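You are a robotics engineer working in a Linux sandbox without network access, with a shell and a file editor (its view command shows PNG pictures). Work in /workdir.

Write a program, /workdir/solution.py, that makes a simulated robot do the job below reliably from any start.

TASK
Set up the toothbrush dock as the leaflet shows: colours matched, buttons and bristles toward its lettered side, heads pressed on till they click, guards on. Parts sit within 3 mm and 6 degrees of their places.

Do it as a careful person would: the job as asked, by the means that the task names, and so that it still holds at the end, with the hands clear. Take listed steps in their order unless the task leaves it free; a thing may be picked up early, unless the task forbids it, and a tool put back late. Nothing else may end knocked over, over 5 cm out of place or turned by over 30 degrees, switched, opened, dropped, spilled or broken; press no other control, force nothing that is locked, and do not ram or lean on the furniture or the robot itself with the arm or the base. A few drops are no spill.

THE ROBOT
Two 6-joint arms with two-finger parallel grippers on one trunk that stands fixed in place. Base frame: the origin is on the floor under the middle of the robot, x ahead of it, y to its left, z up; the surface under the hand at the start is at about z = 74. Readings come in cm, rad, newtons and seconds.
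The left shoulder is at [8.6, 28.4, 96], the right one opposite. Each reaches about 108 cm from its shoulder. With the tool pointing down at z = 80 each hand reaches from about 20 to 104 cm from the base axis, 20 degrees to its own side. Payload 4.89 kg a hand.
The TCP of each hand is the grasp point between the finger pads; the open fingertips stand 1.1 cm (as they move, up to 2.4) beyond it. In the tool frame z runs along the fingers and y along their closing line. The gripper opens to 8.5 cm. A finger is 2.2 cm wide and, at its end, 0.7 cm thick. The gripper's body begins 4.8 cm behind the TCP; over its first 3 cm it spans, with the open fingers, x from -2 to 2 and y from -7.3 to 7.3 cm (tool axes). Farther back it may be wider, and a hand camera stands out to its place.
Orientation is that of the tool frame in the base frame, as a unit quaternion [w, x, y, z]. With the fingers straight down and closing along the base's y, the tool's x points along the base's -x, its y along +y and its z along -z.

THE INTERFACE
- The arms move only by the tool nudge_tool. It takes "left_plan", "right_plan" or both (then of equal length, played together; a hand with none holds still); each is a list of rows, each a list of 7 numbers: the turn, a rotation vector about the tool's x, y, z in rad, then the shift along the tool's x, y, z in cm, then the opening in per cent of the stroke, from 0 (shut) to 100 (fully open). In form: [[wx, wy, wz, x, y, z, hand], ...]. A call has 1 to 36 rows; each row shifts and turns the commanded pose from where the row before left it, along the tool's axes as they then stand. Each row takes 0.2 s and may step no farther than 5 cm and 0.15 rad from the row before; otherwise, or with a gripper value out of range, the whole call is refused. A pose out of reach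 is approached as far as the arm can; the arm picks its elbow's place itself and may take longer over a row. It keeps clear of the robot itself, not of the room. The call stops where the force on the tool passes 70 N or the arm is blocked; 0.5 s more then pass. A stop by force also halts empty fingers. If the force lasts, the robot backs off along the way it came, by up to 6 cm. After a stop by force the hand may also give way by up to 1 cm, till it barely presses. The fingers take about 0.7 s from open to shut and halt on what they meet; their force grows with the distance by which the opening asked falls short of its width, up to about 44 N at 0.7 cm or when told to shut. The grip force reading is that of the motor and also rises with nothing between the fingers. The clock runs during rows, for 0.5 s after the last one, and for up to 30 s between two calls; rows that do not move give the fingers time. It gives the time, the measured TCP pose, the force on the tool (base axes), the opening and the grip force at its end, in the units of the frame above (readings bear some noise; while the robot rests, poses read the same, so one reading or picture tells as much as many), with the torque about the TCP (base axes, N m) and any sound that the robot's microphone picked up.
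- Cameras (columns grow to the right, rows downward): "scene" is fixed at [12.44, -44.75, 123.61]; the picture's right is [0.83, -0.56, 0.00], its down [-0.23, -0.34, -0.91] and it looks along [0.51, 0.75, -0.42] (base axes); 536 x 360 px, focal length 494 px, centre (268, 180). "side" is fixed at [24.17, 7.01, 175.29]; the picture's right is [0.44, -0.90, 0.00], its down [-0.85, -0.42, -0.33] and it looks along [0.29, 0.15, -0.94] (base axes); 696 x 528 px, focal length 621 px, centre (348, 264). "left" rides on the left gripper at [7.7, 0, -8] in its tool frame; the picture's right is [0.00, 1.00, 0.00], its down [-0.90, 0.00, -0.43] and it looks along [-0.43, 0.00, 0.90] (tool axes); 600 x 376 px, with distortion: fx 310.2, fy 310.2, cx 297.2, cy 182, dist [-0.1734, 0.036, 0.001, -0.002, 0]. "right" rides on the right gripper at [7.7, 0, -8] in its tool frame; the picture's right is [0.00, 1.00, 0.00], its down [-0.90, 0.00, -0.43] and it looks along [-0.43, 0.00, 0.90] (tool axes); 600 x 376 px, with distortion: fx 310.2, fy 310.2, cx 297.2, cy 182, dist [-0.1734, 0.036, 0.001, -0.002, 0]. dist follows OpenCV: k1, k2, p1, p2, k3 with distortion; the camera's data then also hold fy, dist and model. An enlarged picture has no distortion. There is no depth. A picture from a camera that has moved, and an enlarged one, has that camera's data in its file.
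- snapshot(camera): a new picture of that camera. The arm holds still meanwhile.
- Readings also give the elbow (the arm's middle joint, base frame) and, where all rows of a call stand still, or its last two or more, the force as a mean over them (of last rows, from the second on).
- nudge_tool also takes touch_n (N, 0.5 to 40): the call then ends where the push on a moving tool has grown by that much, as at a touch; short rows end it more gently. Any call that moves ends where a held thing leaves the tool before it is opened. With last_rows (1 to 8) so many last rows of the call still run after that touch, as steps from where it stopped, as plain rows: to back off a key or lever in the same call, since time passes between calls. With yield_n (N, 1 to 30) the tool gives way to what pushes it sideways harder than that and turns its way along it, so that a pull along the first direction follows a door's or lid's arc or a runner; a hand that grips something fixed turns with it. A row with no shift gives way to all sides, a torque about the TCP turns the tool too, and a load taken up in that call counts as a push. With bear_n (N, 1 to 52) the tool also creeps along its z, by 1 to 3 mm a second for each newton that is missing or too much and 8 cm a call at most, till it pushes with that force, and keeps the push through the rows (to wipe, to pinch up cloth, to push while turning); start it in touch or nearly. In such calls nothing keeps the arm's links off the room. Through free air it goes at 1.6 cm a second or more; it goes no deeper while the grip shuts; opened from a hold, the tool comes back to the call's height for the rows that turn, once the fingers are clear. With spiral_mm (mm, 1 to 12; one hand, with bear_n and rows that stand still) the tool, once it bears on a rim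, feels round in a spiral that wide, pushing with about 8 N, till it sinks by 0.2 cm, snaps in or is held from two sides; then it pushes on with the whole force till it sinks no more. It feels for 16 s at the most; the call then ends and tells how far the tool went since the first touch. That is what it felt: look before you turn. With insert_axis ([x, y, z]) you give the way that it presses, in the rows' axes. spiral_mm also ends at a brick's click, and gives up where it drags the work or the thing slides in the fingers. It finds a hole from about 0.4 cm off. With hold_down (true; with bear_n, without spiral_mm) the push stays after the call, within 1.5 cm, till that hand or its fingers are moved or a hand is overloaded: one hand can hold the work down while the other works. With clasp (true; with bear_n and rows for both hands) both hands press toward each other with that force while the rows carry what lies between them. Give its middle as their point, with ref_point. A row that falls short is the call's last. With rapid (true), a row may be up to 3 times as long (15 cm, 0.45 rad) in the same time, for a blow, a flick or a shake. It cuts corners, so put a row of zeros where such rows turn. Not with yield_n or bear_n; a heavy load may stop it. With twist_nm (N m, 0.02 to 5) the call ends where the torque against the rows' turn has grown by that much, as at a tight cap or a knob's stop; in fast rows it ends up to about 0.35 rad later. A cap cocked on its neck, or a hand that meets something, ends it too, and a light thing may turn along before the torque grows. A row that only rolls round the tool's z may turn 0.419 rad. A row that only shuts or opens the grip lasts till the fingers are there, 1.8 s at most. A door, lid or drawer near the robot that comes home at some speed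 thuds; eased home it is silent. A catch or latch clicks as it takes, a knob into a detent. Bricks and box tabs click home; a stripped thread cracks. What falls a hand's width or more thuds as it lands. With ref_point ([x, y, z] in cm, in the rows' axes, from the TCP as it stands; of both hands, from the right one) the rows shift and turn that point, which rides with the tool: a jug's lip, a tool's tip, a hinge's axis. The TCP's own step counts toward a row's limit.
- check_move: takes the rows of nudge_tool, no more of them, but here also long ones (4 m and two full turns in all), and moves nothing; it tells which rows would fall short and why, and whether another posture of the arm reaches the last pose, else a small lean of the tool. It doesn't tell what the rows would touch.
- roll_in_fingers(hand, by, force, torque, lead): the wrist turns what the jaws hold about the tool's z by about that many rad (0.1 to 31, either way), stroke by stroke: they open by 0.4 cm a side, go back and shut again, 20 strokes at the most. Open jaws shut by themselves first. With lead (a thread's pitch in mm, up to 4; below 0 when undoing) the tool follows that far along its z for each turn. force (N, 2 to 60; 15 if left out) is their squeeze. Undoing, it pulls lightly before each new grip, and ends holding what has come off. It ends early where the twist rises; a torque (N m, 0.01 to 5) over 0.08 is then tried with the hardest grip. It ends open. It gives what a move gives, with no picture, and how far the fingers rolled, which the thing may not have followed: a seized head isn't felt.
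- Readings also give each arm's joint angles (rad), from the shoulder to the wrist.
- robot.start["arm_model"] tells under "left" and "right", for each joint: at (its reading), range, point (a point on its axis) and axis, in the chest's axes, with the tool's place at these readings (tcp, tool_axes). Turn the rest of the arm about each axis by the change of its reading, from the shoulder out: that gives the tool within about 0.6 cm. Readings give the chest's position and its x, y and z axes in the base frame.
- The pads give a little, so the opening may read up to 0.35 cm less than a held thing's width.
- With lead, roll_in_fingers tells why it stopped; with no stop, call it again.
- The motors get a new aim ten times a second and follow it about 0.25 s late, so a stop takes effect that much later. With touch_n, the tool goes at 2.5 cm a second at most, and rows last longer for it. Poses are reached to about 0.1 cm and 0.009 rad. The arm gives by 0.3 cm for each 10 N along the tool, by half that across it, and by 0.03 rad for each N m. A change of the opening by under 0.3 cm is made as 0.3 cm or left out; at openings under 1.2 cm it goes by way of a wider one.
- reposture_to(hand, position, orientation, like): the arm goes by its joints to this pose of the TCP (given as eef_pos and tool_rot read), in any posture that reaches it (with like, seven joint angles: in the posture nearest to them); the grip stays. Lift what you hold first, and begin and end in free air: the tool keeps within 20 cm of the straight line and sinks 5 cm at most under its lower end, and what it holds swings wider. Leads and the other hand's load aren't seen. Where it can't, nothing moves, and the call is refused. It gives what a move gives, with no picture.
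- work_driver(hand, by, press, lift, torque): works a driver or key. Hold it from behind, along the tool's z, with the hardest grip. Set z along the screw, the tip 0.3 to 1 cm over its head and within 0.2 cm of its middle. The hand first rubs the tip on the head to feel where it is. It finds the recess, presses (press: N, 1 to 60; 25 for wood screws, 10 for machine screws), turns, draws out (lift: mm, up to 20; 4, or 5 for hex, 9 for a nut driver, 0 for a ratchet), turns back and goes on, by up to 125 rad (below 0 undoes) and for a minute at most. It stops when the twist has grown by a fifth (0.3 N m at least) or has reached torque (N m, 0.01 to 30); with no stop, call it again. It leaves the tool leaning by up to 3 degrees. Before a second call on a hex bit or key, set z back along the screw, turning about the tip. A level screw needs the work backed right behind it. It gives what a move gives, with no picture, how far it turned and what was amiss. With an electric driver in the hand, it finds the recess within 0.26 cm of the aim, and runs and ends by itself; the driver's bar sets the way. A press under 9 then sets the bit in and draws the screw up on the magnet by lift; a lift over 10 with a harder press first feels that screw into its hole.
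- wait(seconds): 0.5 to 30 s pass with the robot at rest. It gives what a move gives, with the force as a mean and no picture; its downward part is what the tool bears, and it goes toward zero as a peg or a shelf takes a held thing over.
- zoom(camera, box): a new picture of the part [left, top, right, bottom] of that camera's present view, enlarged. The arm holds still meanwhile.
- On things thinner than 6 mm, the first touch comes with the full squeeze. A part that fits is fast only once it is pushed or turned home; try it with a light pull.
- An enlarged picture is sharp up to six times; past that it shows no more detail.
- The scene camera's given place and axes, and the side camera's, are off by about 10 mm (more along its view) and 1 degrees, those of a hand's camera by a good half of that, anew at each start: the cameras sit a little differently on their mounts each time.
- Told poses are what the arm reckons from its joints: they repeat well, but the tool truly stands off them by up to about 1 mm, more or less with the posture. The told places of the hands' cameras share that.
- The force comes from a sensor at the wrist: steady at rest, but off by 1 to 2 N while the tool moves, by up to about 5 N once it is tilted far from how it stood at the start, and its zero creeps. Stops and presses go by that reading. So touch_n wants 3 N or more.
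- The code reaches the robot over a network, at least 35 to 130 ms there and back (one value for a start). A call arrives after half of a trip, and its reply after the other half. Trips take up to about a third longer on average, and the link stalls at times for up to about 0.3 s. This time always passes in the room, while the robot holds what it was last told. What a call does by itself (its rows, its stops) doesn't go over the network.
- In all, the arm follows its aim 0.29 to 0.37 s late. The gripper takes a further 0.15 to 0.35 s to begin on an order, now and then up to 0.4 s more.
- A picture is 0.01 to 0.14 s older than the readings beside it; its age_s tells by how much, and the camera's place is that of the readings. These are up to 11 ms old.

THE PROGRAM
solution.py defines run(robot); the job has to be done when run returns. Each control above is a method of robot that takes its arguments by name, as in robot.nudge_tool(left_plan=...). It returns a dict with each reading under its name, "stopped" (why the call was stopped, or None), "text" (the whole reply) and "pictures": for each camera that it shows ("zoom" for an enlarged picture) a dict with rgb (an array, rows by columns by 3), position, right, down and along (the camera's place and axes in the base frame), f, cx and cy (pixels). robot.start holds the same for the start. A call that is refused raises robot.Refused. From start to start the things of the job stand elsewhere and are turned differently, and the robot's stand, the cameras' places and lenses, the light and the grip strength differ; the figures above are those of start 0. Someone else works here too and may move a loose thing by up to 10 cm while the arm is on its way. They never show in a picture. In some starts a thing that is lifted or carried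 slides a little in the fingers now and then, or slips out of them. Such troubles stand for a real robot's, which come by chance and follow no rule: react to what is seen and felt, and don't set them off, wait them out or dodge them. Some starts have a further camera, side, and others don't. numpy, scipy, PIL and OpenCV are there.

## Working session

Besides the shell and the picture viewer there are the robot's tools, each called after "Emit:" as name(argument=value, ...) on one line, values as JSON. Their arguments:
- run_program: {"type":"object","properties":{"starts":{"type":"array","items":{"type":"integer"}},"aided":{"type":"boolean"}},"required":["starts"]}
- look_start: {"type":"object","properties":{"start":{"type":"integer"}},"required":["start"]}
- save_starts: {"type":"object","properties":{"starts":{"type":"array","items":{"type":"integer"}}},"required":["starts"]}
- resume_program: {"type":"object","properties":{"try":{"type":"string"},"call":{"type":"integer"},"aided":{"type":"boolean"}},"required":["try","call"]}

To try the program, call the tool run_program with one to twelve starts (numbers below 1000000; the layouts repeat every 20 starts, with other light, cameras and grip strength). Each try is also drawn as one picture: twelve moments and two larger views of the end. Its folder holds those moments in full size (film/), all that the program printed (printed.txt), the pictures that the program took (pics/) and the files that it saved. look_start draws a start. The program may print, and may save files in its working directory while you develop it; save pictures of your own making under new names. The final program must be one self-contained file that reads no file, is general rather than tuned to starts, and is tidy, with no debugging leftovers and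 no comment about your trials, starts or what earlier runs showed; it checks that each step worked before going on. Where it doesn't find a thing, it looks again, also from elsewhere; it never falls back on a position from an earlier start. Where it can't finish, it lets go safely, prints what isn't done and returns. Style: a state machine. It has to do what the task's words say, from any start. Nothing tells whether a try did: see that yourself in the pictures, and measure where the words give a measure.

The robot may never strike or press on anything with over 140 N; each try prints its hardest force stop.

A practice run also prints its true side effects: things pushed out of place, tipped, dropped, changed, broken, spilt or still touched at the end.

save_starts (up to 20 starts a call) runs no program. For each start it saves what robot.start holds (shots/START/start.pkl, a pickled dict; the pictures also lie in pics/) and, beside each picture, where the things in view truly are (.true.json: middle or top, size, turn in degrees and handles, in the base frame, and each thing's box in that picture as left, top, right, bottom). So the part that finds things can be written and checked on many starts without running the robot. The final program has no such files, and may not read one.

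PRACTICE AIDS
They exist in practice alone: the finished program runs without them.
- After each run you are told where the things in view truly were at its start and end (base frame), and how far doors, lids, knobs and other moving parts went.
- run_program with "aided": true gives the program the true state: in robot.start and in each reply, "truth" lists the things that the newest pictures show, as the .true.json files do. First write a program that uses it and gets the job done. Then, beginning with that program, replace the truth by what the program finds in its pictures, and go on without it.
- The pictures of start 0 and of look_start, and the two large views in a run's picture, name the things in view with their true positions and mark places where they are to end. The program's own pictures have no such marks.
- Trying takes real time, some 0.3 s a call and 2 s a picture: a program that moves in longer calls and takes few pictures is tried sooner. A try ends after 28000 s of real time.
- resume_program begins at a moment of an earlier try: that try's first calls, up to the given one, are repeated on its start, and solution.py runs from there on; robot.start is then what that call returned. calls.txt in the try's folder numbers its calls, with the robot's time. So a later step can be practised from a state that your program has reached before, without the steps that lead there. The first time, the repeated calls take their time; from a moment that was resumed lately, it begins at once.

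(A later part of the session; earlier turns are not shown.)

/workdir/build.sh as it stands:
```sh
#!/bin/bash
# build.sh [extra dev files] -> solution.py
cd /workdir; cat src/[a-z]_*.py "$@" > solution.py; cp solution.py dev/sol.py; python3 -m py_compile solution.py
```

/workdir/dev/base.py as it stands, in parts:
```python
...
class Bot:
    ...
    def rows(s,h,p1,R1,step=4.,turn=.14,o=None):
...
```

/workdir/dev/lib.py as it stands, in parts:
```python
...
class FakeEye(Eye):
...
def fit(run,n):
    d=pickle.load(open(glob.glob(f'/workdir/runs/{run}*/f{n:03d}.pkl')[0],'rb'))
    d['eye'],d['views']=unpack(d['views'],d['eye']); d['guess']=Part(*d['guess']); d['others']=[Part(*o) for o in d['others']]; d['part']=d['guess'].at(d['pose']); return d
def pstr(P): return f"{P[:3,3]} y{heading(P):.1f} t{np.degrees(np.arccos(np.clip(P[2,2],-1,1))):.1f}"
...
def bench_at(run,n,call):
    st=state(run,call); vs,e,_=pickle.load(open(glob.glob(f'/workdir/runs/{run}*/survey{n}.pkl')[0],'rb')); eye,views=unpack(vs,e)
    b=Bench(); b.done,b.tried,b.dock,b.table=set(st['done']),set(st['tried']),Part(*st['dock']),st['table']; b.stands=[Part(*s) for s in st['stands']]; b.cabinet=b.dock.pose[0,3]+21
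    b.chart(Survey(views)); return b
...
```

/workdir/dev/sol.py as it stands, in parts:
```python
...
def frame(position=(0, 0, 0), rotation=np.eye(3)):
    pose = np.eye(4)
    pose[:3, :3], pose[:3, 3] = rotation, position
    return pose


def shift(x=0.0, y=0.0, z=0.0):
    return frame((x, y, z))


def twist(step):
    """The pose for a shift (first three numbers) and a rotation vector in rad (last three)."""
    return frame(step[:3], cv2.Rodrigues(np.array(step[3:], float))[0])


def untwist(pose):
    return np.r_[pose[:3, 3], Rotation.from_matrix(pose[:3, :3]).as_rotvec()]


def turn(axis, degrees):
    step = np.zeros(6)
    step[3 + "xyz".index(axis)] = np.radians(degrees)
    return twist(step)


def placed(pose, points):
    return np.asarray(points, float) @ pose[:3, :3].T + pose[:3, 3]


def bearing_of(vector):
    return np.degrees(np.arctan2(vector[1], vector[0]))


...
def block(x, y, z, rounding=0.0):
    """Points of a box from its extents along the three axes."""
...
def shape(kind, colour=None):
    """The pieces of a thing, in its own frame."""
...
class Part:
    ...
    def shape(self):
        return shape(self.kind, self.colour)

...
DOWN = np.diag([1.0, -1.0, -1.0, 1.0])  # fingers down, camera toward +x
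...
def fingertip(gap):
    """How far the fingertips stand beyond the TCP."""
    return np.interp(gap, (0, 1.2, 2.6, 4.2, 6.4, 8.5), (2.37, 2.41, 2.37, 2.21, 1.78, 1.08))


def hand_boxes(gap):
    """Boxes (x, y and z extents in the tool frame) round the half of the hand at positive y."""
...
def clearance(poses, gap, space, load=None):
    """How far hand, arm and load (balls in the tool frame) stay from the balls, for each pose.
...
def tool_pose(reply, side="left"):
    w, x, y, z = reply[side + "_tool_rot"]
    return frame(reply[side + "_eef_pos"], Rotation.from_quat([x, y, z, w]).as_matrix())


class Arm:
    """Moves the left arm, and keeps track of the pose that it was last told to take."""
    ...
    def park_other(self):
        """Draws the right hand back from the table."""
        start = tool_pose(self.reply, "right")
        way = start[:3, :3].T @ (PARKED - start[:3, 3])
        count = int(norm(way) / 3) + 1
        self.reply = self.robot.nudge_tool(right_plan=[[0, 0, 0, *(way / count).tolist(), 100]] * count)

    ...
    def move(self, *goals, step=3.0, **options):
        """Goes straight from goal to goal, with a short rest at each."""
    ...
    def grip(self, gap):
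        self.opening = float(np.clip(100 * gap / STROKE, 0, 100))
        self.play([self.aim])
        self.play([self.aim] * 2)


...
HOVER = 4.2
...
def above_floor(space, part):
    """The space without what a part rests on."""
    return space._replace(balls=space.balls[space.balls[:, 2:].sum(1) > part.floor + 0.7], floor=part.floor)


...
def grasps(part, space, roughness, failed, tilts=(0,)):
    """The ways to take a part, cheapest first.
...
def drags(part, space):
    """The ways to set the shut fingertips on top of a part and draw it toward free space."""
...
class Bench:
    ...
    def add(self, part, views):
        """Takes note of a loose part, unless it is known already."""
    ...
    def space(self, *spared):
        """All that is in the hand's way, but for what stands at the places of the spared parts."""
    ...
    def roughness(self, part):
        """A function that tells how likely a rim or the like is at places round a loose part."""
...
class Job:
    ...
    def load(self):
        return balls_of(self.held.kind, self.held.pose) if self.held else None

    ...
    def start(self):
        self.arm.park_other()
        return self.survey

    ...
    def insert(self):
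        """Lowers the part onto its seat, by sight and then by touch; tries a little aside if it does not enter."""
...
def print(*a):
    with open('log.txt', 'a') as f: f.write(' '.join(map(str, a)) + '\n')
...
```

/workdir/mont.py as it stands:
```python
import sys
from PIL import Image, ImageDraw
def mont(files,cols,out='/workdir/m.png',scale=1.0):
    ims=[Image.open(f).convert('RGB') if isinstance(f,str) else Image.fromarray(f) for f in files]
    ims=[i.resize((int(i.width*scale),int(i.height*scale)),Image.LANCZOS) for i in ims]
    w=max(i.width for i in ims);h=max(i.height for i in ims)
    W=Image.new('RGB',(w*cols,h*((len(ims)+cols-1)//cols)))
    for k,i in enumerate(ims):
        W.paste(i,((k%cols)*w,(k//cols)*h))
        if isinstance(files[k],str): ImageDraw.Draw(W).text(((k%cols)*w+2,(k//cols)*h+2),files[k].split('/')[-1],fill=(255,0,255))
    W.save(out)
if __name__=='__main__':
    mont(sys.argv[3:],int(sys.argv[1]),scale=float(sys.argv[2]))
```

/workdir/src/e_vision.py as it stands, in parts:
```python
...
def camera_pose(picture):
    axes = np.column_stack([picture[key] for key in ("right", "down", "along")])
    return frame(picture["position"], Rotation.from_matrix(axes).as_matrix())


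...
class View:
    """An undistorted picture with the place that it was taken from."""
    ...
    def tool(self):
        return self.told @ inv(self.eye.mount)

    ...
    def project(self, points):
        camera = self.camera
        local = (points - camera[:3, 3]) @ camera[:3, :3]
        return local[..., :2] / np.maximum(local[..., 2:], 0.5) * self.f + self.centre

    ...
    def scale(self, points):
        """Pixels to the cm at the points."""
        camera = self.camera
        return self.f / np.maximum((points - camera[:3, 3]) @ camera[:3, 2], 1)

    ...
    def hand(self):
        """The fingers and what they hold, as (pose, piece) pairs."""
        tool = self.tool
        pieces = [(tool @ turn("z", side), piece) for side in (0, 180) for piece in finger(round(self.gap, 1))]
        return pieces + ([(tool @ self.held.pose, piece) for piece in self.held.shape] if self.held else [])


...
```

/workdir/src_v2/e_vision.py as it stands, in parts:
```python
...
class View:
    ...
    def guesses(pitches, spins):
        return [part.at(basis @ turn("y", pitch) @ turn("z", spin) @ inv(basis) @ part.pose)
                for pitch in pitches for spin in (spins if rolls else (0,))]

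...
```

```bash
cd /workdir; grep -n "#16 " runs/034_start101/log.txt | cut -c1-200; cut -c1-190 runs/035_start40/log.txt | grep -v "recognise.*BAD" | grep -v "held head\|in tool\|measure_seat" | tail -130
```

```text
33:   #16 recognise head [61.47 65.29 74.97] y-174.4 t85.8 d[-0.19 -0.22  0.18] e0.71 ev199 BAD | T[ 0.12  0.13 -0.28] y-254 t86
   #4 recognise head [68.63  8.71 76.44] y130.2 t98.7 d[-0.15  0.77  1.  ] e0.82 ev344 | T[ 0.03  0.03 -0.24] y-50 t99
   #5 recognise head [68.63  8.71 76.43] y130.2 t98.6 d[-0.15  0.77  1.  ] e0.80 ev508 | T[ 0.04  0.03 -0.25] y-50 t99
   #6 recognise head [62.13 16.6  74.98] y-109.5 t93.0 d[-0.21  0.32  0.06] e0.74 ev304 | T[ 0.02  0.08 -0.21] y-4 t93
   #7 recognise head [62.13 16.61 74.97] y-109.5 t93.0 d[-0.2   0.32  0.05] e0.72 ev433 | T[ 0.01  0.08 -0.2 ] y-4 t93
[82 t1116 cpu108] choose
   head cost 59.6 gap 3.1 tool [70.32 23.07 76.62] y135.2 t0.0 rel [1.3  0.   1.75]
[82 t1116 cpu112] approach
   #17 approach head [69.4  24.01 74.88] y45.1 t91.5 d[ 0.01  0.03 -0.  ] e0.75 ev150 | T[-0.   -0.02 -0.13] y-135 t92
[88 t1146 cpu112] pick
   gap 1.48 held [ 1.32  0.   -1.73] y-90.2 t91.7
[94 t1156 cpu112] carry
   to None [55.2  77.5  75.08] y45.2 t90.0 cost 53.9
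[96 t1172 cpu113] put_down
   stop stopped in row 27 (left hand): the force on the tool changed by as much as  [56.33, 76.72, 76.56] [-0.1, 0.6, 1.8]
[100 t1183 cpu113] take_stock
   #18 recognise head [55.49 77.59 74.85] y44.8 t91.2 d[ 0.04 -0.03  0.05] e0.72 ev276 | T[ 0.03  0.02 -0.13] y-135 t92
   #19 recognise head [55.49 77.59 74.87] y44.8 t91.5 d[ 0.03 -0.03  0.05] e0.72 ev430 | T[ 0.04  0.02 -0.13] y-135 t92
   #20 recognise head [55.49 77.58 74.9 ] y44.7 t91.5 d[ 0.03 -0.05  0.08] e0.72 ev557 | T[ 0.04  0.04 -0.15] y-135 t92
[108 t1217 cpu144] choose
   head cost 36.9 gap 3.1 tool [60.99 72.58 76.72] y134.8 t45.0 rel [ 3.96 -0.38  6.53]
[108 t1217 cpu165] approach
   #21 approach head [55.47 77.61 74.9 ] y44.9 t91.5 d[-0.02  0.04 -0.  ] e0.85 ev190 | T[ 0.06 -0.   -0.15] y-135 t92
[113 t1257 cpu165] pick
   gap 1.48 held [ 3.96  0.38 -6.6 ] y-90.0 t46.5
[119 t1267 cpu165] carry
   to None [58.   75.21 74.04] y-93.1 t0.0 cost 28.2
[121 t1277 cpu166] put_down
   stop stopped in row 24 (left hand): the force on the tool changed by as much as  [60.0, 74.83, 81.45] [-0.7, -0.3, 1.2]
[125 t1287 cpu166] take_stock
   #22 recognise head [57.76 75.25 74.08] y-90.9 t0.0 d[-0.18 -0.05  0.04] e0.57 ev160 | T[ 0.04  0.05 -0.07] y-92 t0
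[130 t1305 cpu168] choose
   head cost 0.6 gap 2.8 tool [57.76 75.25 81.88] y-90.9 t0.0 rel [-0.  -0.   7.8]
[130 t1305 cpu170] approach
   #23 approach head [57.66 75.27 74.08] y-91.6 t0.0 d[-0.09  0.01 -0.  ] e0.82 ev121 | T[ 0.14  0.04 -0.07] y-92 t0
[135 t1319 cpu170] pick
   gap 1.19 held [ 0.01 -0.   -7.89] y-0.0 t0.1
[141 t1329 cpu170] carry
   to purple [62.03 21.86 89.54] y-93.1 t0.0 cost 0.4
[143 t1339 cpu170] insert
   seated tool 97.46445696373932
   stop stopped in row 22 (left hand): the force on the tool changed by as much as  [62.17, 21.9, 98.11] [-0.6, 0.7, 2.1]
[147 t1346 cpu171] press
   heard snap [62.17, 21.95, 97.51] [-1.5, 1.6, 19.3]
[159 t1360 cpu171] take_stock
[159 t1360 cpu171] choose
[159 t1360 cpu186] reconsider
   #28 recognise guard [60.05  2.87 74.74] y32.2 t0.0 d[0.3  0.12 0.4 ] e0.75 ev105 | T[ 0.05  0.03 -0.22] y-148 t0
[163 t1386 cpu203] dislodge
dislodge: the fingertips did not come down on the head
[168 t1423 cpu208] recover
[170 t1426 cpu208] survey
[187 t1451 cpu208] find_dock
   #29 dock_at dock [53.06 22.3  77.64] y-93.2 t0.0 d[ 0.02 -0.04 -0.  ] e0.94 ev502 | T[ 0.04  0.1  -0.04] y-93 t0
[191 t1460 cpu213] check
[191 t1460 cpu213] take_stock
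   #30 recognise head [68.94  8.39 76.34] y133.7 t96.6 d[ 0.28 -0.37  0.03] e0.78 ev346 | T[ 0.05  0.1  -0.17] y29 t97
   #31 recognise head [68.95  8.41 76.24] y133.9 t96.5 d[ 0.29 -0.34 -0.07] e0.76 ev504 | T[ 0.04  0.08 -0.08] y29 t97
   #32 recognise head [62.11 16.56 75.01] y-112.0 t93.4 d[-0.02 -0.03  0.01] e0.72 ev302 | T[ 0.03  0.11 -0.21] y-4 t93
   #33 recognise head [62.12 16.58 75.  ] y-111.6 t93.4 d[-0.02 -0.02  0.01] e0.71 ev425 | T[ 0.03  0.1  -0.2 ] y-4 t93
   #34 recognise head [62.14 16.44 75.26] y-127.4 t96.2 d[ 0.04 -0.08  0.02] e0.70 ev596 | T[-0.02  0.15 -0.21] y-4 t93
[248 t1729 cpu350] choose
[248 t1729 cpu363] reconsider
   #45 recognise guard [60.03  2.86 74.7 ] y31.9 t0.0 d[0.28 0.36 0.36] e0.76 ev114 | T[ 0.07  0.04 -0.18] y-148 t0
[252 t1751 cpu378] dislodge
dislodge: the fingertips did not come down on the head
[257 t1786 cpu383] recover
[259 t1789 cpu383] survey
[276 t1813 cpu383] find_dock
   #46 dock_at dock [53.06 22.28 77.64] y-93.2 t0.0 d[-0.   -0.01 -0.  ] e0.95 ev507 | T[ 0.04  0.12 -0.04] y-93 t0
[280 t1822 cpu387] check
[280 t1822 cpu387] take_stock
   #47 recognise head [68.93  8.4  76.3 ] y133.5 t96.3 d[-0.02 -0.02  0.07] e0.79 ev359 | T[ 0.06  0.09 -0.15] y29 t97
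   #48 recognise head [68.94  8.41 76.25] y133.4 t96.1 d[-0.01 -0.01  0.04] e0.79 ev530 | T[ 0.05  0.08 -0.12] y29 t97
   #49 recognise head [62.12 16.54 75.02] y-113.3 t93.5 d[-0.05  0.03 -0.01] e0.72 ev308 | T[ 0.03  0.13 -0.21] y-4 t93
   #50 recognise head [62.12 16.57 74.99] y-114.3 t93.7 d[-0.04  0.05 -0.06] e0.72 ev431 | T[ 0.02  0.1  -0.16] y-4 t93
   #51 recognise head [62.13 16.57 74.98] y-115.1 t93.8 d[-0.03  0.06 -0.08] e0.72 ev559 | T[ 0.01  0.09 -0.13] y-4 t93
[327 t2048 cpu494] choose
   head cost 71.8 gap 3.1 tool [67.53  7.23 77.67] y-140.0 t25.0 rel [-1.07  0.    2.06]
[327 t2048 cpu500] approach
   #59 approach head [68.92  8.51 76.25] y133.3 t96.1 d[-0.02  0.1  -0.  ] e0.81 ev186 | T[ 0.07 -0.01 -0.12] y29 t97
[334 t2085 cpu501] pick
   gap 1.36 held [-0.97  0.   -2.06] y-100.5 t71.0
[340 t2094 cpu501] carry
   to None [61.   77.3  75.08] y130.0 t90.0 cost 57.1
[343 t2114 cpu501] put_down
   stop stopped in row 25 (left hand): the force on the tool changed by as much as  [59.7, 76.29, 76.66] [-0.5, 0.8, 2.8]
[347 t2124 cpu501] take_stock
   #60 recognise head [60.83 77.24 74.92] y128.7 t92.5 d[-0.13  0.07 -0.08] e0.78 ev328 | T[-0.1   0.03 -0.12] y-51 t92
   #61 recognise head [60.83 77.24 74.92] y128.7 t92.1 d[-0.14  0.06 -0.05] e0.70 ev438 | T[-0.09  0.04 -0.14] y-51 t92
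[353 t2142 cpu522] choose
   head cost 37.1 gap 3.1 tool [54.94 73.01 76.8 ] y-141.3 t35.0 rel [-4.86 -0.38  5.69]
[353 t2142 cpu524] approach
   #62 approach head [60.85 77.36 74.92] y128.7 t92.1 d[ 0.02  0.13 -0.  ] e0.82 ev136 | T[-0.11 -0.09 -0.14] y-51 t92
[359 t2168 cpu524] pick
   gap 1.48 held [-4.85  0.38 -5.7 ] y-90.0 t57.3
[365 t2178 cpu524] carry
   to None [58.   75.21 74.04] y-93.2 t0.0 cost 30.8
[366 t2185 cpu525] put_down
   stop stopped in row 24 (left hand): the force on the tool changed by as much as  [55.85, 74.97, 81.12] [-1.0, 2.0, 1.6]
[370 t2195 cpu525] take_stock
   #63 recognise head [58.02 75.28 74.1 ] y-91.3 t0.0 d[-0.01  0.05  0.06] e0.55 ev181 | T[ 0.08  0.03 -0.09] y-93 t0
[374 t2206 cpu527] choose
   head cost 0.6 gap 2.8 tool [58.02 75.28 81.9 ] y-91.3 t0.0 rel [ 0.  -0.   7.8]
[374 t2206 cpu528] approach
   #64 approach head [58.   75.24 74.1 ] y-91.8 t0.0 d[-0.02 -0.03 -0.  ] e0.81 ev121 | T[ 0.1   0.06 -0.09] y-93 t0
[379 t2220 cpu528] pick
   gap 1.19 held [ 0.01 -0.   -7.88] y-0.0 t0.2
[385 t2229 cpu528] carry
   to orange [56.05 22.12 89.54] y-93.2 t0.0 cost 0.4
[387 t2239 cpu528] insert
   seated tool 97.42337933467056
   stop stopped in row 21 (left hand): the force on the tool changed by as much as  [56.21, 22.19, 98.09] [-0.6, 0.2, 2.2]
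[391 t2246 cpu528] press
   heard snap [56.21, 22.19, 97.49] [-2.3, 0.3, 19.8]
[403 t2261 cpu528] take_stock
[403 t2261 cpu528] choose
[403 t2261 cpu529] reconsider
[403 t2261 cpu530] dislodge
   stop stopped in row 4 (left hand): the force on the tool changed by as much as w [60.83, 15.84, 88.75] [-0.2, 0.3, 3.6]
dislodge: stopped in row 4 (left hand): the force on the tool changed by as much as was asked; the commanded pose now lies on the row's line, as far along as the tool got
[407 t2276 cpu533] recover
[409 t2279 cpu533] give_up
[409 t2279 cpu533] let_down
[409 t2279 cpu533] finish
Not done: the guard at the blue socket is not in its place.
Not done: the guard at the green socket is not in its place.
Not done: the guard at the orange socket is not in its place.
Not done: the guard at the purple socket is not in its place.
Not done: the head at the blue socket is not in its place.
Not done: the head at the green socket is not in its place.
```

```bash
cd /workdir && ls runs/035_start40 | grep -v "^f[0-9]\|^s0" ; sed -n '520,535p;762,772p' runs/035_start40/calls.txt | cut -c1-250; wc -l runs/035_start40/calls.txt; cut -c1-190 runs/035_start40/log.txt | head -32
```

```text
calls.txt
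film
film.png
log.txt
pics
printed.txt
solution.py
survey2.pkl
survey3.pkl
survey4.pkl
520 1360.5 s nudge_tool
521 1382.1 s nudge_tool
522 1382.2 s zoom
523 1385.5 s nudge_tool
524 1385.5 s zoom
525 1409.5 s nudge_tool
526 1410.6 s nudge_tool
527 1415.0 s nudge_tool
528 1421.4 s nudge_tool
529 1423.3 s nudge_tool
530 1424.6 s nudge_tool
531 1425.7 s nudge_tool
532 1429.2 s nudge_tool
533 1434.0 s nudge_tool
534 1434.1 s zoom
535 1436.4 s nudge_tool
762 2258.4 s nudge_tool
763 2259.5 s nudge_tool
764 2261.2 s nudge_tool
765 2266.7 s nudge_tool
766 2267.8 s nudge_tool
767 2270.0 s nudge_tool
768 2276.5 s nudge_tool
769 2278.1 s nudge_tool
770 2279.2 s nudge_tool
771 2282.5 s nudge_tool
771 runs/035_start40/calls.txt
state /workdir/dev/states/026_start40_361.pkl 830.3
[1 t830 cpu1] survey
[18 t854 cpu1] find_dock
   #1 dock_at dock [53.04 22.34 77.64] y-93.1 t0.0 d[-0.02 -0.01 -0.  ] e0.95 ev523 | T[ 0.06  0.06 -0.04] y-93 t0
[22 t865 cpu4] check
[22 t865 cpu4] take_stock
   #2 recognise head [69.4  23.98 74.88] y45.1 t91.4 d[ 0.07  0.63 -0.1 ] e0.70 ev279 | T[ 0.01  0.01 -0.14] y-135 t92
   #3 recognise head [69.4  23.99 74.88] y45.0 t91.5 d[ 0.07  0.63 -0.12] e0.72 ev428 | T[ 0.    0.02 -0.13] y-135 t92
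   #4 recognise head [68.63  8.71 76.44] y130.2 t98.7 d[-0.15  0.77  1.  ] e0.82 ev344 | T[ 0.03  0.03 -0.24] y-50 t99
   #5 recognise head [68.63  8.71 76.43] y130.2 t98.6 d[-0.15  0.77  1.  ] e0.80 ev508 | T[ 0.04  0.03 -0.25] y-50 t99
   #6 recognise head [62.13 16.6  74.98] y-109.5 t93.0 d[-0.21  0.32  0.06] e0.74 ev304 | T[ 0.02  0.08 -0.21] y-4 t93
   #7 recognise head [62.13 16.61 74.97] y-109.5 t93.0 d[-0.2   0.32  0.05] e0.72 ev433 | T[ 0.01  0.08 -0.2 ] y-4 t93
   #8 recognise head [62.26  3.89 73.84] y-134.8 t0.0 d[-0.89 -1.57 -0.51] e0.06 ev-40 BAD | T[ 3.64  2.82 -1.92] y-50 t99
   #9 recognise head [69.63 23.61 73.99] y-30.1 t13.1 d[ 1.36  0.76 -0.5 ] e0.24 ev-22 BAD | T[ 1.89 -2.76 -2.93] y-135 t92
   #10 recognise head [61.75  6.17 74.53] y-108.2 t89.7 d[-3.77  2.04 -0.64] e0.26 ev-7 BAD | T[ 7.53 -0.73  1.4 ] y-50 t99
   #11 recognise head [64.49 58.61 74.99] y-164.7 t96.8 d[ 0.3  -4.18 -0.26] e0.43 ev111 BAD | T[  7.82 -33.38   0.01] y-135 t92
   #12 recognise head [56.88 17.48 76.73] y89.6 t91.4 d[-2.04  2.18  1.75] e0.43 ev67 BAD | T[-2.26 -0.76 -1.89] y-4 t93
   #13 recognise head [55.16 16.93 74.61] y0.1 t8.6 d[-0.53  0.93  0.17] e0.18 ev29 BAD | T[ 2.48 -0.03 -3.5 ] y-4 t93
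   #14 recognise head [57.91 64.69 74.7 ] y122.3 t0.0 d[-1.43  1.18  0.36] e0.04 ev-126 BAD | T[ 14.43 -43.43  -3.79] y-135 t92
   #15 recognise head [54.39  1.87 73.84] y2.3 t4.7 d[ 1.23 -1.36 -0.53] e0.09 ev-45 BAD | T[11.02  4.86 -1.9 ] y-50 t99
   #16 recognise head [69.05 -0.61 73.87] y-155.8 t82.8 d[ 0.76 -2.69 -0.38] e0.30 ev18 BAD | T[-3.59  3.39  1.13] y-50 t99
[82 t1116 cpu108] choose
   head cost 59.6 gap 3.1 tool [70.32 23.07 76.62] y135.2 t0.0 rel [1.3  0.   1.75]
[82 t1116 cpu112] approach
   #17 approach head [69.4  24.01 74.88] y45.1 t91.5 d[ 0.01  0.03 -0.  ] e0.75 ev150 | T[-0.   -0.02 -0.13] y-135 t92
[88 t1146 cpu112] pick
   gap 1.48 held [ 1.32  0.   -1.73] y-90.2 t91.7
[94 t1156 cpu112] carry
   to None [55.2  77.5  75.08] y45.2 t90.0 cost 53.9
[96 t1172 cpu113] put_down
   stop stopped in row 27 (left hand): the force on the tool changed by as much as  [56.33, 76.72, 76.56] [-0.1, 0.6, 1.8]
[100 t1183 cpu113] take_stock
```

View /workdir/runs/035_start40/film.png

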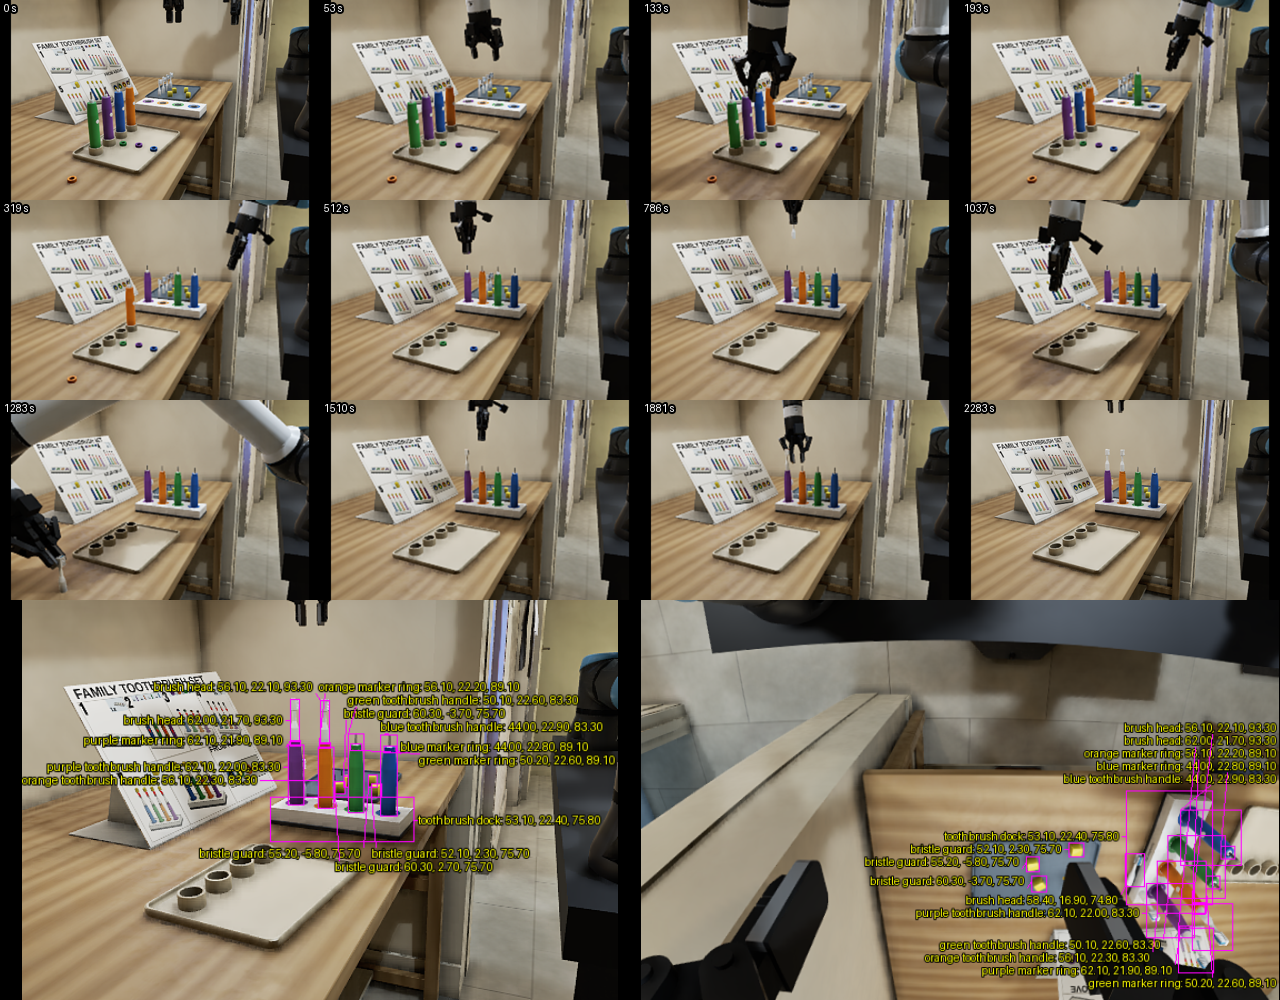

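```bash
cd /workdir && cat > dev/t32.py <<'E'
import sys; sys.path.insert(0,'/workdir/dev')
from lib import *
def show(b):
    for part in b.loose:
        o=sorted(drags(part,b.space(part)),key=lambda d:d.cost)
        print(part,pstr(part.pose),part.middle,'grasps',len(grasps(part,b.space(part),b.roughness(part),[])),'drags',len(o))
        for d in o[:4]:
            tip=placed(d.tool,(0,0,fingertip(0)))
            print('  %.1f'%d.cost,'tip',tip,'tipinpart',placed(inv(part.pose),tip),'z',d.tool[:3,2],'x',d.tool[:3,0],'way',d.way,'room',clearance(shift(z=HOVER)@d.tool,0,b.space(part)),clearance(d.tool,0,above_floor(b.space(part),part)))
b=bench_at('035_start40',3,248)
for n in (31,34):
    f=fit('035_start40',n); b.add(f['part'],f['views'])
for g in b.guesses.values(): g.clear()
show(b)
E
python3 dev/t32.py
```

```text
head [68.952  8.413 76.235] y133.9 t96.5 [65.958  6.122 75.879] grasps 34 drags 277
  -31.5 tip [67.96   7.587 76.889] tipinpart [ 0.424 -0.672  1.21 ] z [ 0.  0. -1.] x [-0.966  0.259  0.   ] way [ 2.898 -0.776  0.   ] room [5.118] [1.038]
  -31.5 tip [67.96   7.587 76.889] tipinpart [ 0.424 -0.672  1.21 ] z [ 0.  0. -1.] x [-0.966  0.259  0.   ] way [-2.898  0.776  0.   ] room [5.118] [1.038]
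  -31.5 tip [67.96   7.587 76.889] tipinpart [ 0.424 -0.672  1.21 ] z [ 0.  0. -1.] x [-0.866  0.5    0.   ] way [ 2.598 -1.5    0.   ] room [5.118] [1.038]
  -31.5 tip [67.96   7.587 76.889] tipinpart [ 0.424 -0.672  1.21 ] z [ 0.  0. -1.] x [-0.866  0.5    0.   ] way [-2.598  1.5    0.   ] room [5.118] [1.038]
head [62.144 16.441 75.259] y-127.4 t96.2 [58.424 16.745 75.015] grasps 0 drags 23
  -21.6 tip [60.858 15.767 75.918] tipinpart [ 0.912 -0.648  1.136] z [ 0.  0. -1.] x [-0. -1.  0.] way [-0. -3.  0.] room [0.733] [0.365]
  -20.2 tip [60.651 15.795 75.918] tipinpart [ 0.933 -0.638  1.343] z [ 0.  0. -1.] x [-0.259 -0.966  0.   ] way [-0.776 -2.898  0.   ] room [0.741] [0.122]
  -19.5 tip [60.858 16.167 75.918] tipinpart [ 0.848 -0.256  1.174] z [ 0.     0.259 -0.966] x [-0.    -0.966 -0.259] way [-0. -3.  0.] room [2.697] [0.135]
  -19.4 tip [61.065 15.795 75.918] tipinpart [ 0.882 -0.606  0.933] z [ 0.  0. -1.] x [ 0.259 -0.966  0.   ] way [ 0.776 -2.898  0.   ] room [0.267] [0.147]
```

```bash
cd /workdir && ls runs/035_start40/film; python3 - <<'E'
import cv2,glob,numpy as np
fs=sorted(glob.glob('runs/035_start40/film/*'))
ims=[cv2.imread(f) for f in fs]; print([i.shape for i in ims if i is not None])
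def crop(i,x0,x1,y0,y1):
    h,w=ims[i].shape[:2]; c=ims[i][int(y0*h):int(y1*h),int(x0*w):int(x1*w)]; c=(255*(c/255.)**0.55).astype('u1'); return cv2.resize(c,(400,int(400*c.shape[0]/c.shape[1])),interpolation=cv2.INTER_CUBIC)[:440]
cs=[crop(3,.6,.95,0,.6),crop(7,.25,.6,0,.6),crop(2,.25,.6,0,.6)]
cv2.imwrite('m.png',np.hstack(cs))
E
```

```text
00_0s.png
01_53s.png
02_133s.png
03_193s.png
04_319s.png
05_512s.png
06_786s.png
07_1037s.png
08_1283s.png
09_1510s.png
10_1881s.png
11_2283s.png
[(400, 640, 3), (400, 640, 3), (400, 640, 3), (400, 640, 3), (400, 640, 3), (400, 640, 3), (400, 640, 3), (400, 640, 3), (400, 640, 3), (400, 640, 3), (400, 640, 3), (400, 640, 3)]
```

View /workdir/m.png

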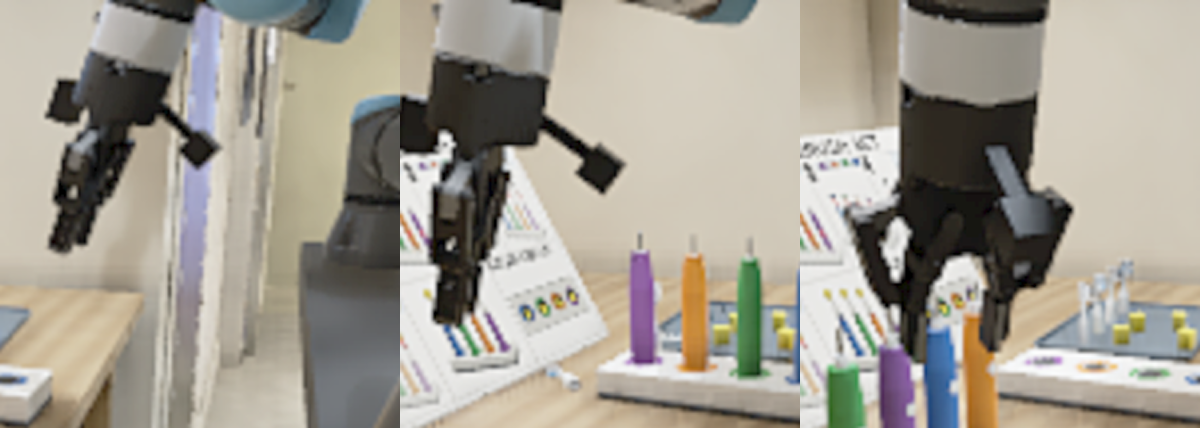

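```bash
cd /workdir && cat > /tmp/hand.py <<'E'


def run(robot):
    import pickle
    arm = Arm(robot); arm.park_other(); out = []
    cam = robot.start['pictures']['scene']; C = camera_pose(cam)
    spot = np.array([50., 15, 108])
    toward = bearing_of(spot - C[:3, 3])
    for rel, gap in ((90, 0), (0, 0), (-90, 3), (45, 3)):
        arm.grip(gap)
        try: arm.move(frame(spot) @ turn('z', toward + rel) @ DOWN, step=4)
        except Trouble as e: print(e)
        p = placed(inv(C), spot + (0, 0, 9)); u = p[:2] / p[2] * cam['f'] + (cam['cx'], cam['cy'])
        u = np.clip(u, (150, 100), (np.array(cam['rgb'].shape[1::-1]) - (150, 100)))
        r = robot.zoom(camera='scene', box=[int(u[0] - 149), int(u[1] - 100), int(u[0] + 149), int(u[1] + 100)])
        out.append((r['pictures']['zoom'], arm.pose, arm.gap))
    pickle.dump(out, open('hand.pkl', 'wb'))
E
./build.sh /tmp/hand.py; python3 -c "
import json;print(json.load(open('start0/pics/000_scene.json')))"
```

```text
{'position': [12.44, -44.75, 123.61], 'right': [0.8256, -0.5643, 0.0], 'down': [-0.2348, -0.3434, -0.9094], 'along': [0.5132, 0.7507, -0.416], 'f': 494.5, 'cx': 268.0, 'cy': 180.0, 'age_s': 0.106}
```

Emit:
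run_program(starts=[0], aided=true)

```text
start 0: the program ran to its end; ended at 36 s after 18 calls; force stops 0; side effects: none; picture: runs/036_start0/film.png
truly, at the start (base frame, cm): toothbrush dock middle [53.1, 22.4, 75.8], turned -3.0 degrees; blue toothbrush handle middle [59.2, 48.6, 82.7], turned -96.0 degrees; blue marker ring middle [46.8, 53.5, 75.0], turned -128.0 degrees; bristle guard middle [60.2, -3.5, 75.7], turned -143.0 degrees; green toothbrush handle middle [60.3, 59.7, 82.7], turned -96.0 degrees; green marker ring middle [56.0, 53.3, 75.0], turned -102.0 degrees; bristle guard middle [51.9, 2.4, 75.7], turned 1.0 degrees; orange toothbrush handle middle [58.6, 43.0, 82.7], turned -96.0 degrees; orange marker ring middle [58.4, 71.8, 74.4], turned -109.0 degrees; bristle guard middle [55.1, -5.6, 75.7], turned -169.0 degrees; purple toothbrush handle middle [59.8, 54.1, 82.7], turned -96.0 degrees; purple marker ring middle [51.5, 52.8, 75.0], turned 138.0 degrees; bristle guard middle [60.1, 2.9, 75.7], turned -58.0 degrees; brush head middle [64.5, 3.7, 78.4], turned -89.0 degrees; brush head middle [64.7, -1.7, 78.4], turned -89.0 degrees; brush head middle [64.8, -7.1, 78.4], turned -89.0 degrees
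truly, at the end (base frame, cm): toothbrush dock middle [53.1, 22.4, 75.8], turned -3.0 degrees; blue toothbrush handle middle [59.2, 48.6, 82.7], turned -96.0 degrees; blue marker ring middle [46.8, 53.5, 75.0], turned -128.0 degrees; bristle guard middle [60.2, -3.5, 75.7], turned -143.0 degrees; green toothbrush handle middle [60.3, 59.7, 82.7], turned -96.0 degrees; green marker ring middle [56.0, 53.3, 75.0], turned -102.0 degrees; bristle guard middle [51.9, 2.4, 75.7], turned 1.0 degrees; orange toothbrush handle middle [58.6, 43.0, 82.7], turned -96.0 degrees; orange marker ring middle [58.4, 71.8, 74.4], turned -109.0 degrees; bristle guard middle [55.1, -5.6, 75.7], turned -169.0 degrees; purple toothbrush handle middle [59.8, 54.1, 82.7], turned -96.0 degrees; purple marker ring middle [51.5, 52.8, 75.0], turned 138.0 degrees; bristle guard middle [60.1, 2.9, 75.7], turned -58.0 degrees; brush head middle [64.5, 3.7, 78.4], turned -89.0 degrees; brush head middle [64.7, -1.7, 78.4], turned -89.0 degrees; brush head middle [64.8, -7.1, 78.4], turned -89.0 degrees
```

```bash
cd /workdir && cat > dev/t33.py <<'E'
import sys; sys.path.insert(0,'/workdir/dev')
from lib import *
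out=[]
for pic,pose,gap in pickle.load(open(glob.glob('/workdir/runs/036_start0/hand.pkl')[0],'rb')):
    v=View(pic,gap,None,FakeEye()); im=(255*(pic['rgb']/255.)**.5).astype('u1'); k=2
    im=cv2.resize(im,None,fx=k,fy=k,interpolation=cv2.INTER_CUBIC)
    for x,y,z in hand_boxes(gap):
        for s in (1,-1):
            c=v.project(placed(pose,block(x,(s*y[0],s*y[1]),z)))*k
            cv2.polylines(im,[cv2.convexHull(c.astype('i4'))],True,(255,0,0),1)
    u=v.project(placed(pose,[(0,0,-7)]))[0]*k; print(v.scale(pose[:3,3])*k,u,im.shape,pstr(pose))
    im=cv2.copyMakeBorder(im,400,400,400,400,0); u=u.astype(int)+400
    out.append(im[u[1]-250:u[1]+250,u[0]-230:u[0]+230])
cv2.imwrite('/workdir/m.png',np.hstack(out[:3])[:,:,::-1])
E
python3 dev/t33.py
```

```text
25.192816168882675 [540.087  83.154] (720, 1072, 3) [ 49.98  14.99 107.98] y147.8 t180.0
25.201030082575166 [541.173  80.867] (720, 1072, 3) [ 50.    14.99 108.06] y58.0 t179.7
25.214226278504523 [540.673  80.862] (720, 1072, 3) [ 49.98  14.96 108.07] y-32.3 t179.8
25.200393089490138 [540.498  81.206] (720, 1072, 3) [ 50.01  14.98 108.05] y102.8 t179.9
```

View /workdir/m.png

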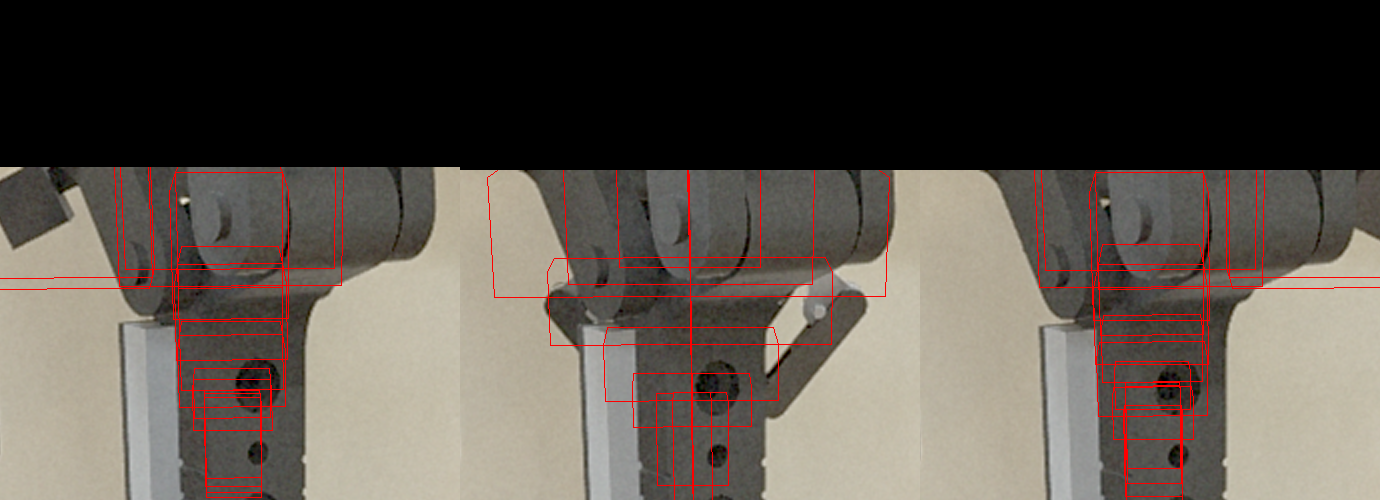

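```bash
cd /workdir && cat > /tmp/hand.py <<'E'


def run(robot):
    import pickle
    out = []; r = robot.start
    cam = robot.start['pictures']['scene']; C = camera_pose(cam)
    spot = np.array([40., -8, 91]); toward = bearing_of(spot - C[:3, 3])
    for rel in (90, 0, -90, 180):
        start, goal = tool_pose(r, 'right'), frame(spot) @ turn('z', toward + rel) @ DOWN
        if rel == 180: goal = frame(spot) @ turn('z', toward - 175) @ DOWN
        d = untwist(inv(start) @ goal); n = 24; prev = start; rows = []
        for k in range(1, n + 1):
            p = start @ twist(d * k / n); s = untwist(inv(prev) @ p).tolist(); rows.append(s[3:] + s[:3] + [20]); prev = p
        r = robot.nudge_tool(right_plan=rows); print(r['stopped'])
        p = placed(inv(C), spot + (0, 0, 8)); u = p[:2] / p[2] * cam['f'] + (cam['cx'], cam['cy'])
        u = np.clip(u, (180, 121), (np.array(cam['rgb'].shape[1::-1]) - (180, 121)))
        z = robot.zoom(camera='scene', box=[int(u[0] - 179), int(u[1] - 120), int(u[0] + 179), int(u[1] + 120)])
        out.append((z['pictures']['zoom'], tool_pose(r, 'right'), r['right_finger_gap']))
    pickle.dump(out, open('hand.pkl', 'wb'))
E
./build.sh /tmp/hand.py; sed -i 's/036_start0/037_start0/' dev/t33.py
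```

```text
(no output)
```

Emit:
run_program(starts=[0], aided=true)

```text
start 0: the program ran to its end; ended at 15 s after 8 calls; force stops 0; side effects: none; picture: runs/037_start0/film.png
truly, at the start (base frame, cm): toothbrush dock middle [53.1, 22.4, 75.8], turned -3.0 degrees; blue toothbrush handle middle [59.2, 48.6, 82.7], turned -96.0 degrees; blue marker ring middle [46.8, 53.5, 75.0], turned -128.0 degrees; bristle guard middle [60.2, -3.5, 75.7], turned -143.0 degrees; green toothbrush handle middle [60.3, 59.7, 82.7], turned -96.0 degrees; green marker ring middle [56.0, 53.3, 75.0], turned -102.0 degrees; bristle guard middle [51.9, 2.4, 75.7], turned 1.0 degrees; orange toothbrush handle middle [58.6, 43.0, 82.7], turned -96.0 degrees; orange marker ring middle [58.4, 71.8, 74.4], turned -109.0 degrees; bristle guard middle [55.1, -5.6, 75.7], turned -169.0 degrees; purple toothbrush handle middle [59.8, 54.1, 82.7], turned -96.0 degrees; purple marker ring middle [51.5, 52.8, 75.0], turned 138.0 degrees; bristle guard middle [60.1, 2.9, 75.7], turned -58.0 degrees; brush head middle [64.5, 3.7, 78.4], turned -89.0 degrees; brush head middle [64.7, -1.7, 78.4], turned -89.0 degrees; brush head middle [64.8, -7.1, 78.4], turned -89.0 degrees
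truly, at the end (base frame, cm): toothbrush dock middle [53.1, 22.4, 75.8], turned -3.0 degrees; blue toothbrush handle middle [59.2, 48.6, 82.7], turned -96.0 degrees; blue marker ring middle [46.8, 53.5, 75.0], turned -128.0 degrees; bristle guard middle [60.2, -3.5, 75.7], turned -143.0 degrees; green toothbrush handle middle [60.3, 59.7, 82.7], turned -96.0 degrees; green marker ring middle [56.0, 53.3, 75.0], turned -102.0 degrees; bristle guard middle [51.9, 2.4, 75.7], turned 1.0 degrees; orange toothbrush handle middle [58.6, 43.0, 82.7], turned -96.0 degrees; orange marker ring middle [58.4, 71.8, 74.4], turned -109.0 degrees; bristle guard middle [55.1, -5.6, 75.7], turned -169.0 degrees; purple toothbrush handle middle [59.8, 54.1, 82.7], turned -96.0 degrees; purple marker ring middle [51.5, 52.8, 75.0], turned 138.0 degrees; bristle guard middle [60.1, 2.9, 75.7], turned -58.0 degrees; brush head middle [64.5, 3.7, 78.4], turned -89.0 degrees; brush head middle [64.7, -1.7, 78.4], turned -89.0 degrees; brush head middle [64.8, -7.1, 78.4], turned -89.0 degrees
None
None
None
None
```

```bash
cd /workdir && sed -i 's/u\[1\]-250:u\[1\]+250,u\[0\]-230:u\[0\]+230/u[1]-300:u[1]+250,u[0]-300:u[0]+300/; s/np.hstack(out\[:3\])/np.vstack([np.hstack(out[:2]),np.hstack(out[2:])])/' dev/t33.py && python3 dev/t33.py
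```

```text
26.812853478532542 [536.376 382.351] (720, 1072, 3) [39.99 -8.01 91.14] y143.2 t179.8
26.76702896850508 [535.531 389.717] (720, 1072, 3) [39.97 -8.02 90.87] y53.2 t179.9
26.772904029189398 [540.817 389.451] (720, 1072, 3) [40.13 -8.14 90.88] y33.4 t179.8
26.81639783889172 [545.843 390.865] (720, 1072, 3) [40.16 -8.28 90.88] y32.9 t179.6
```

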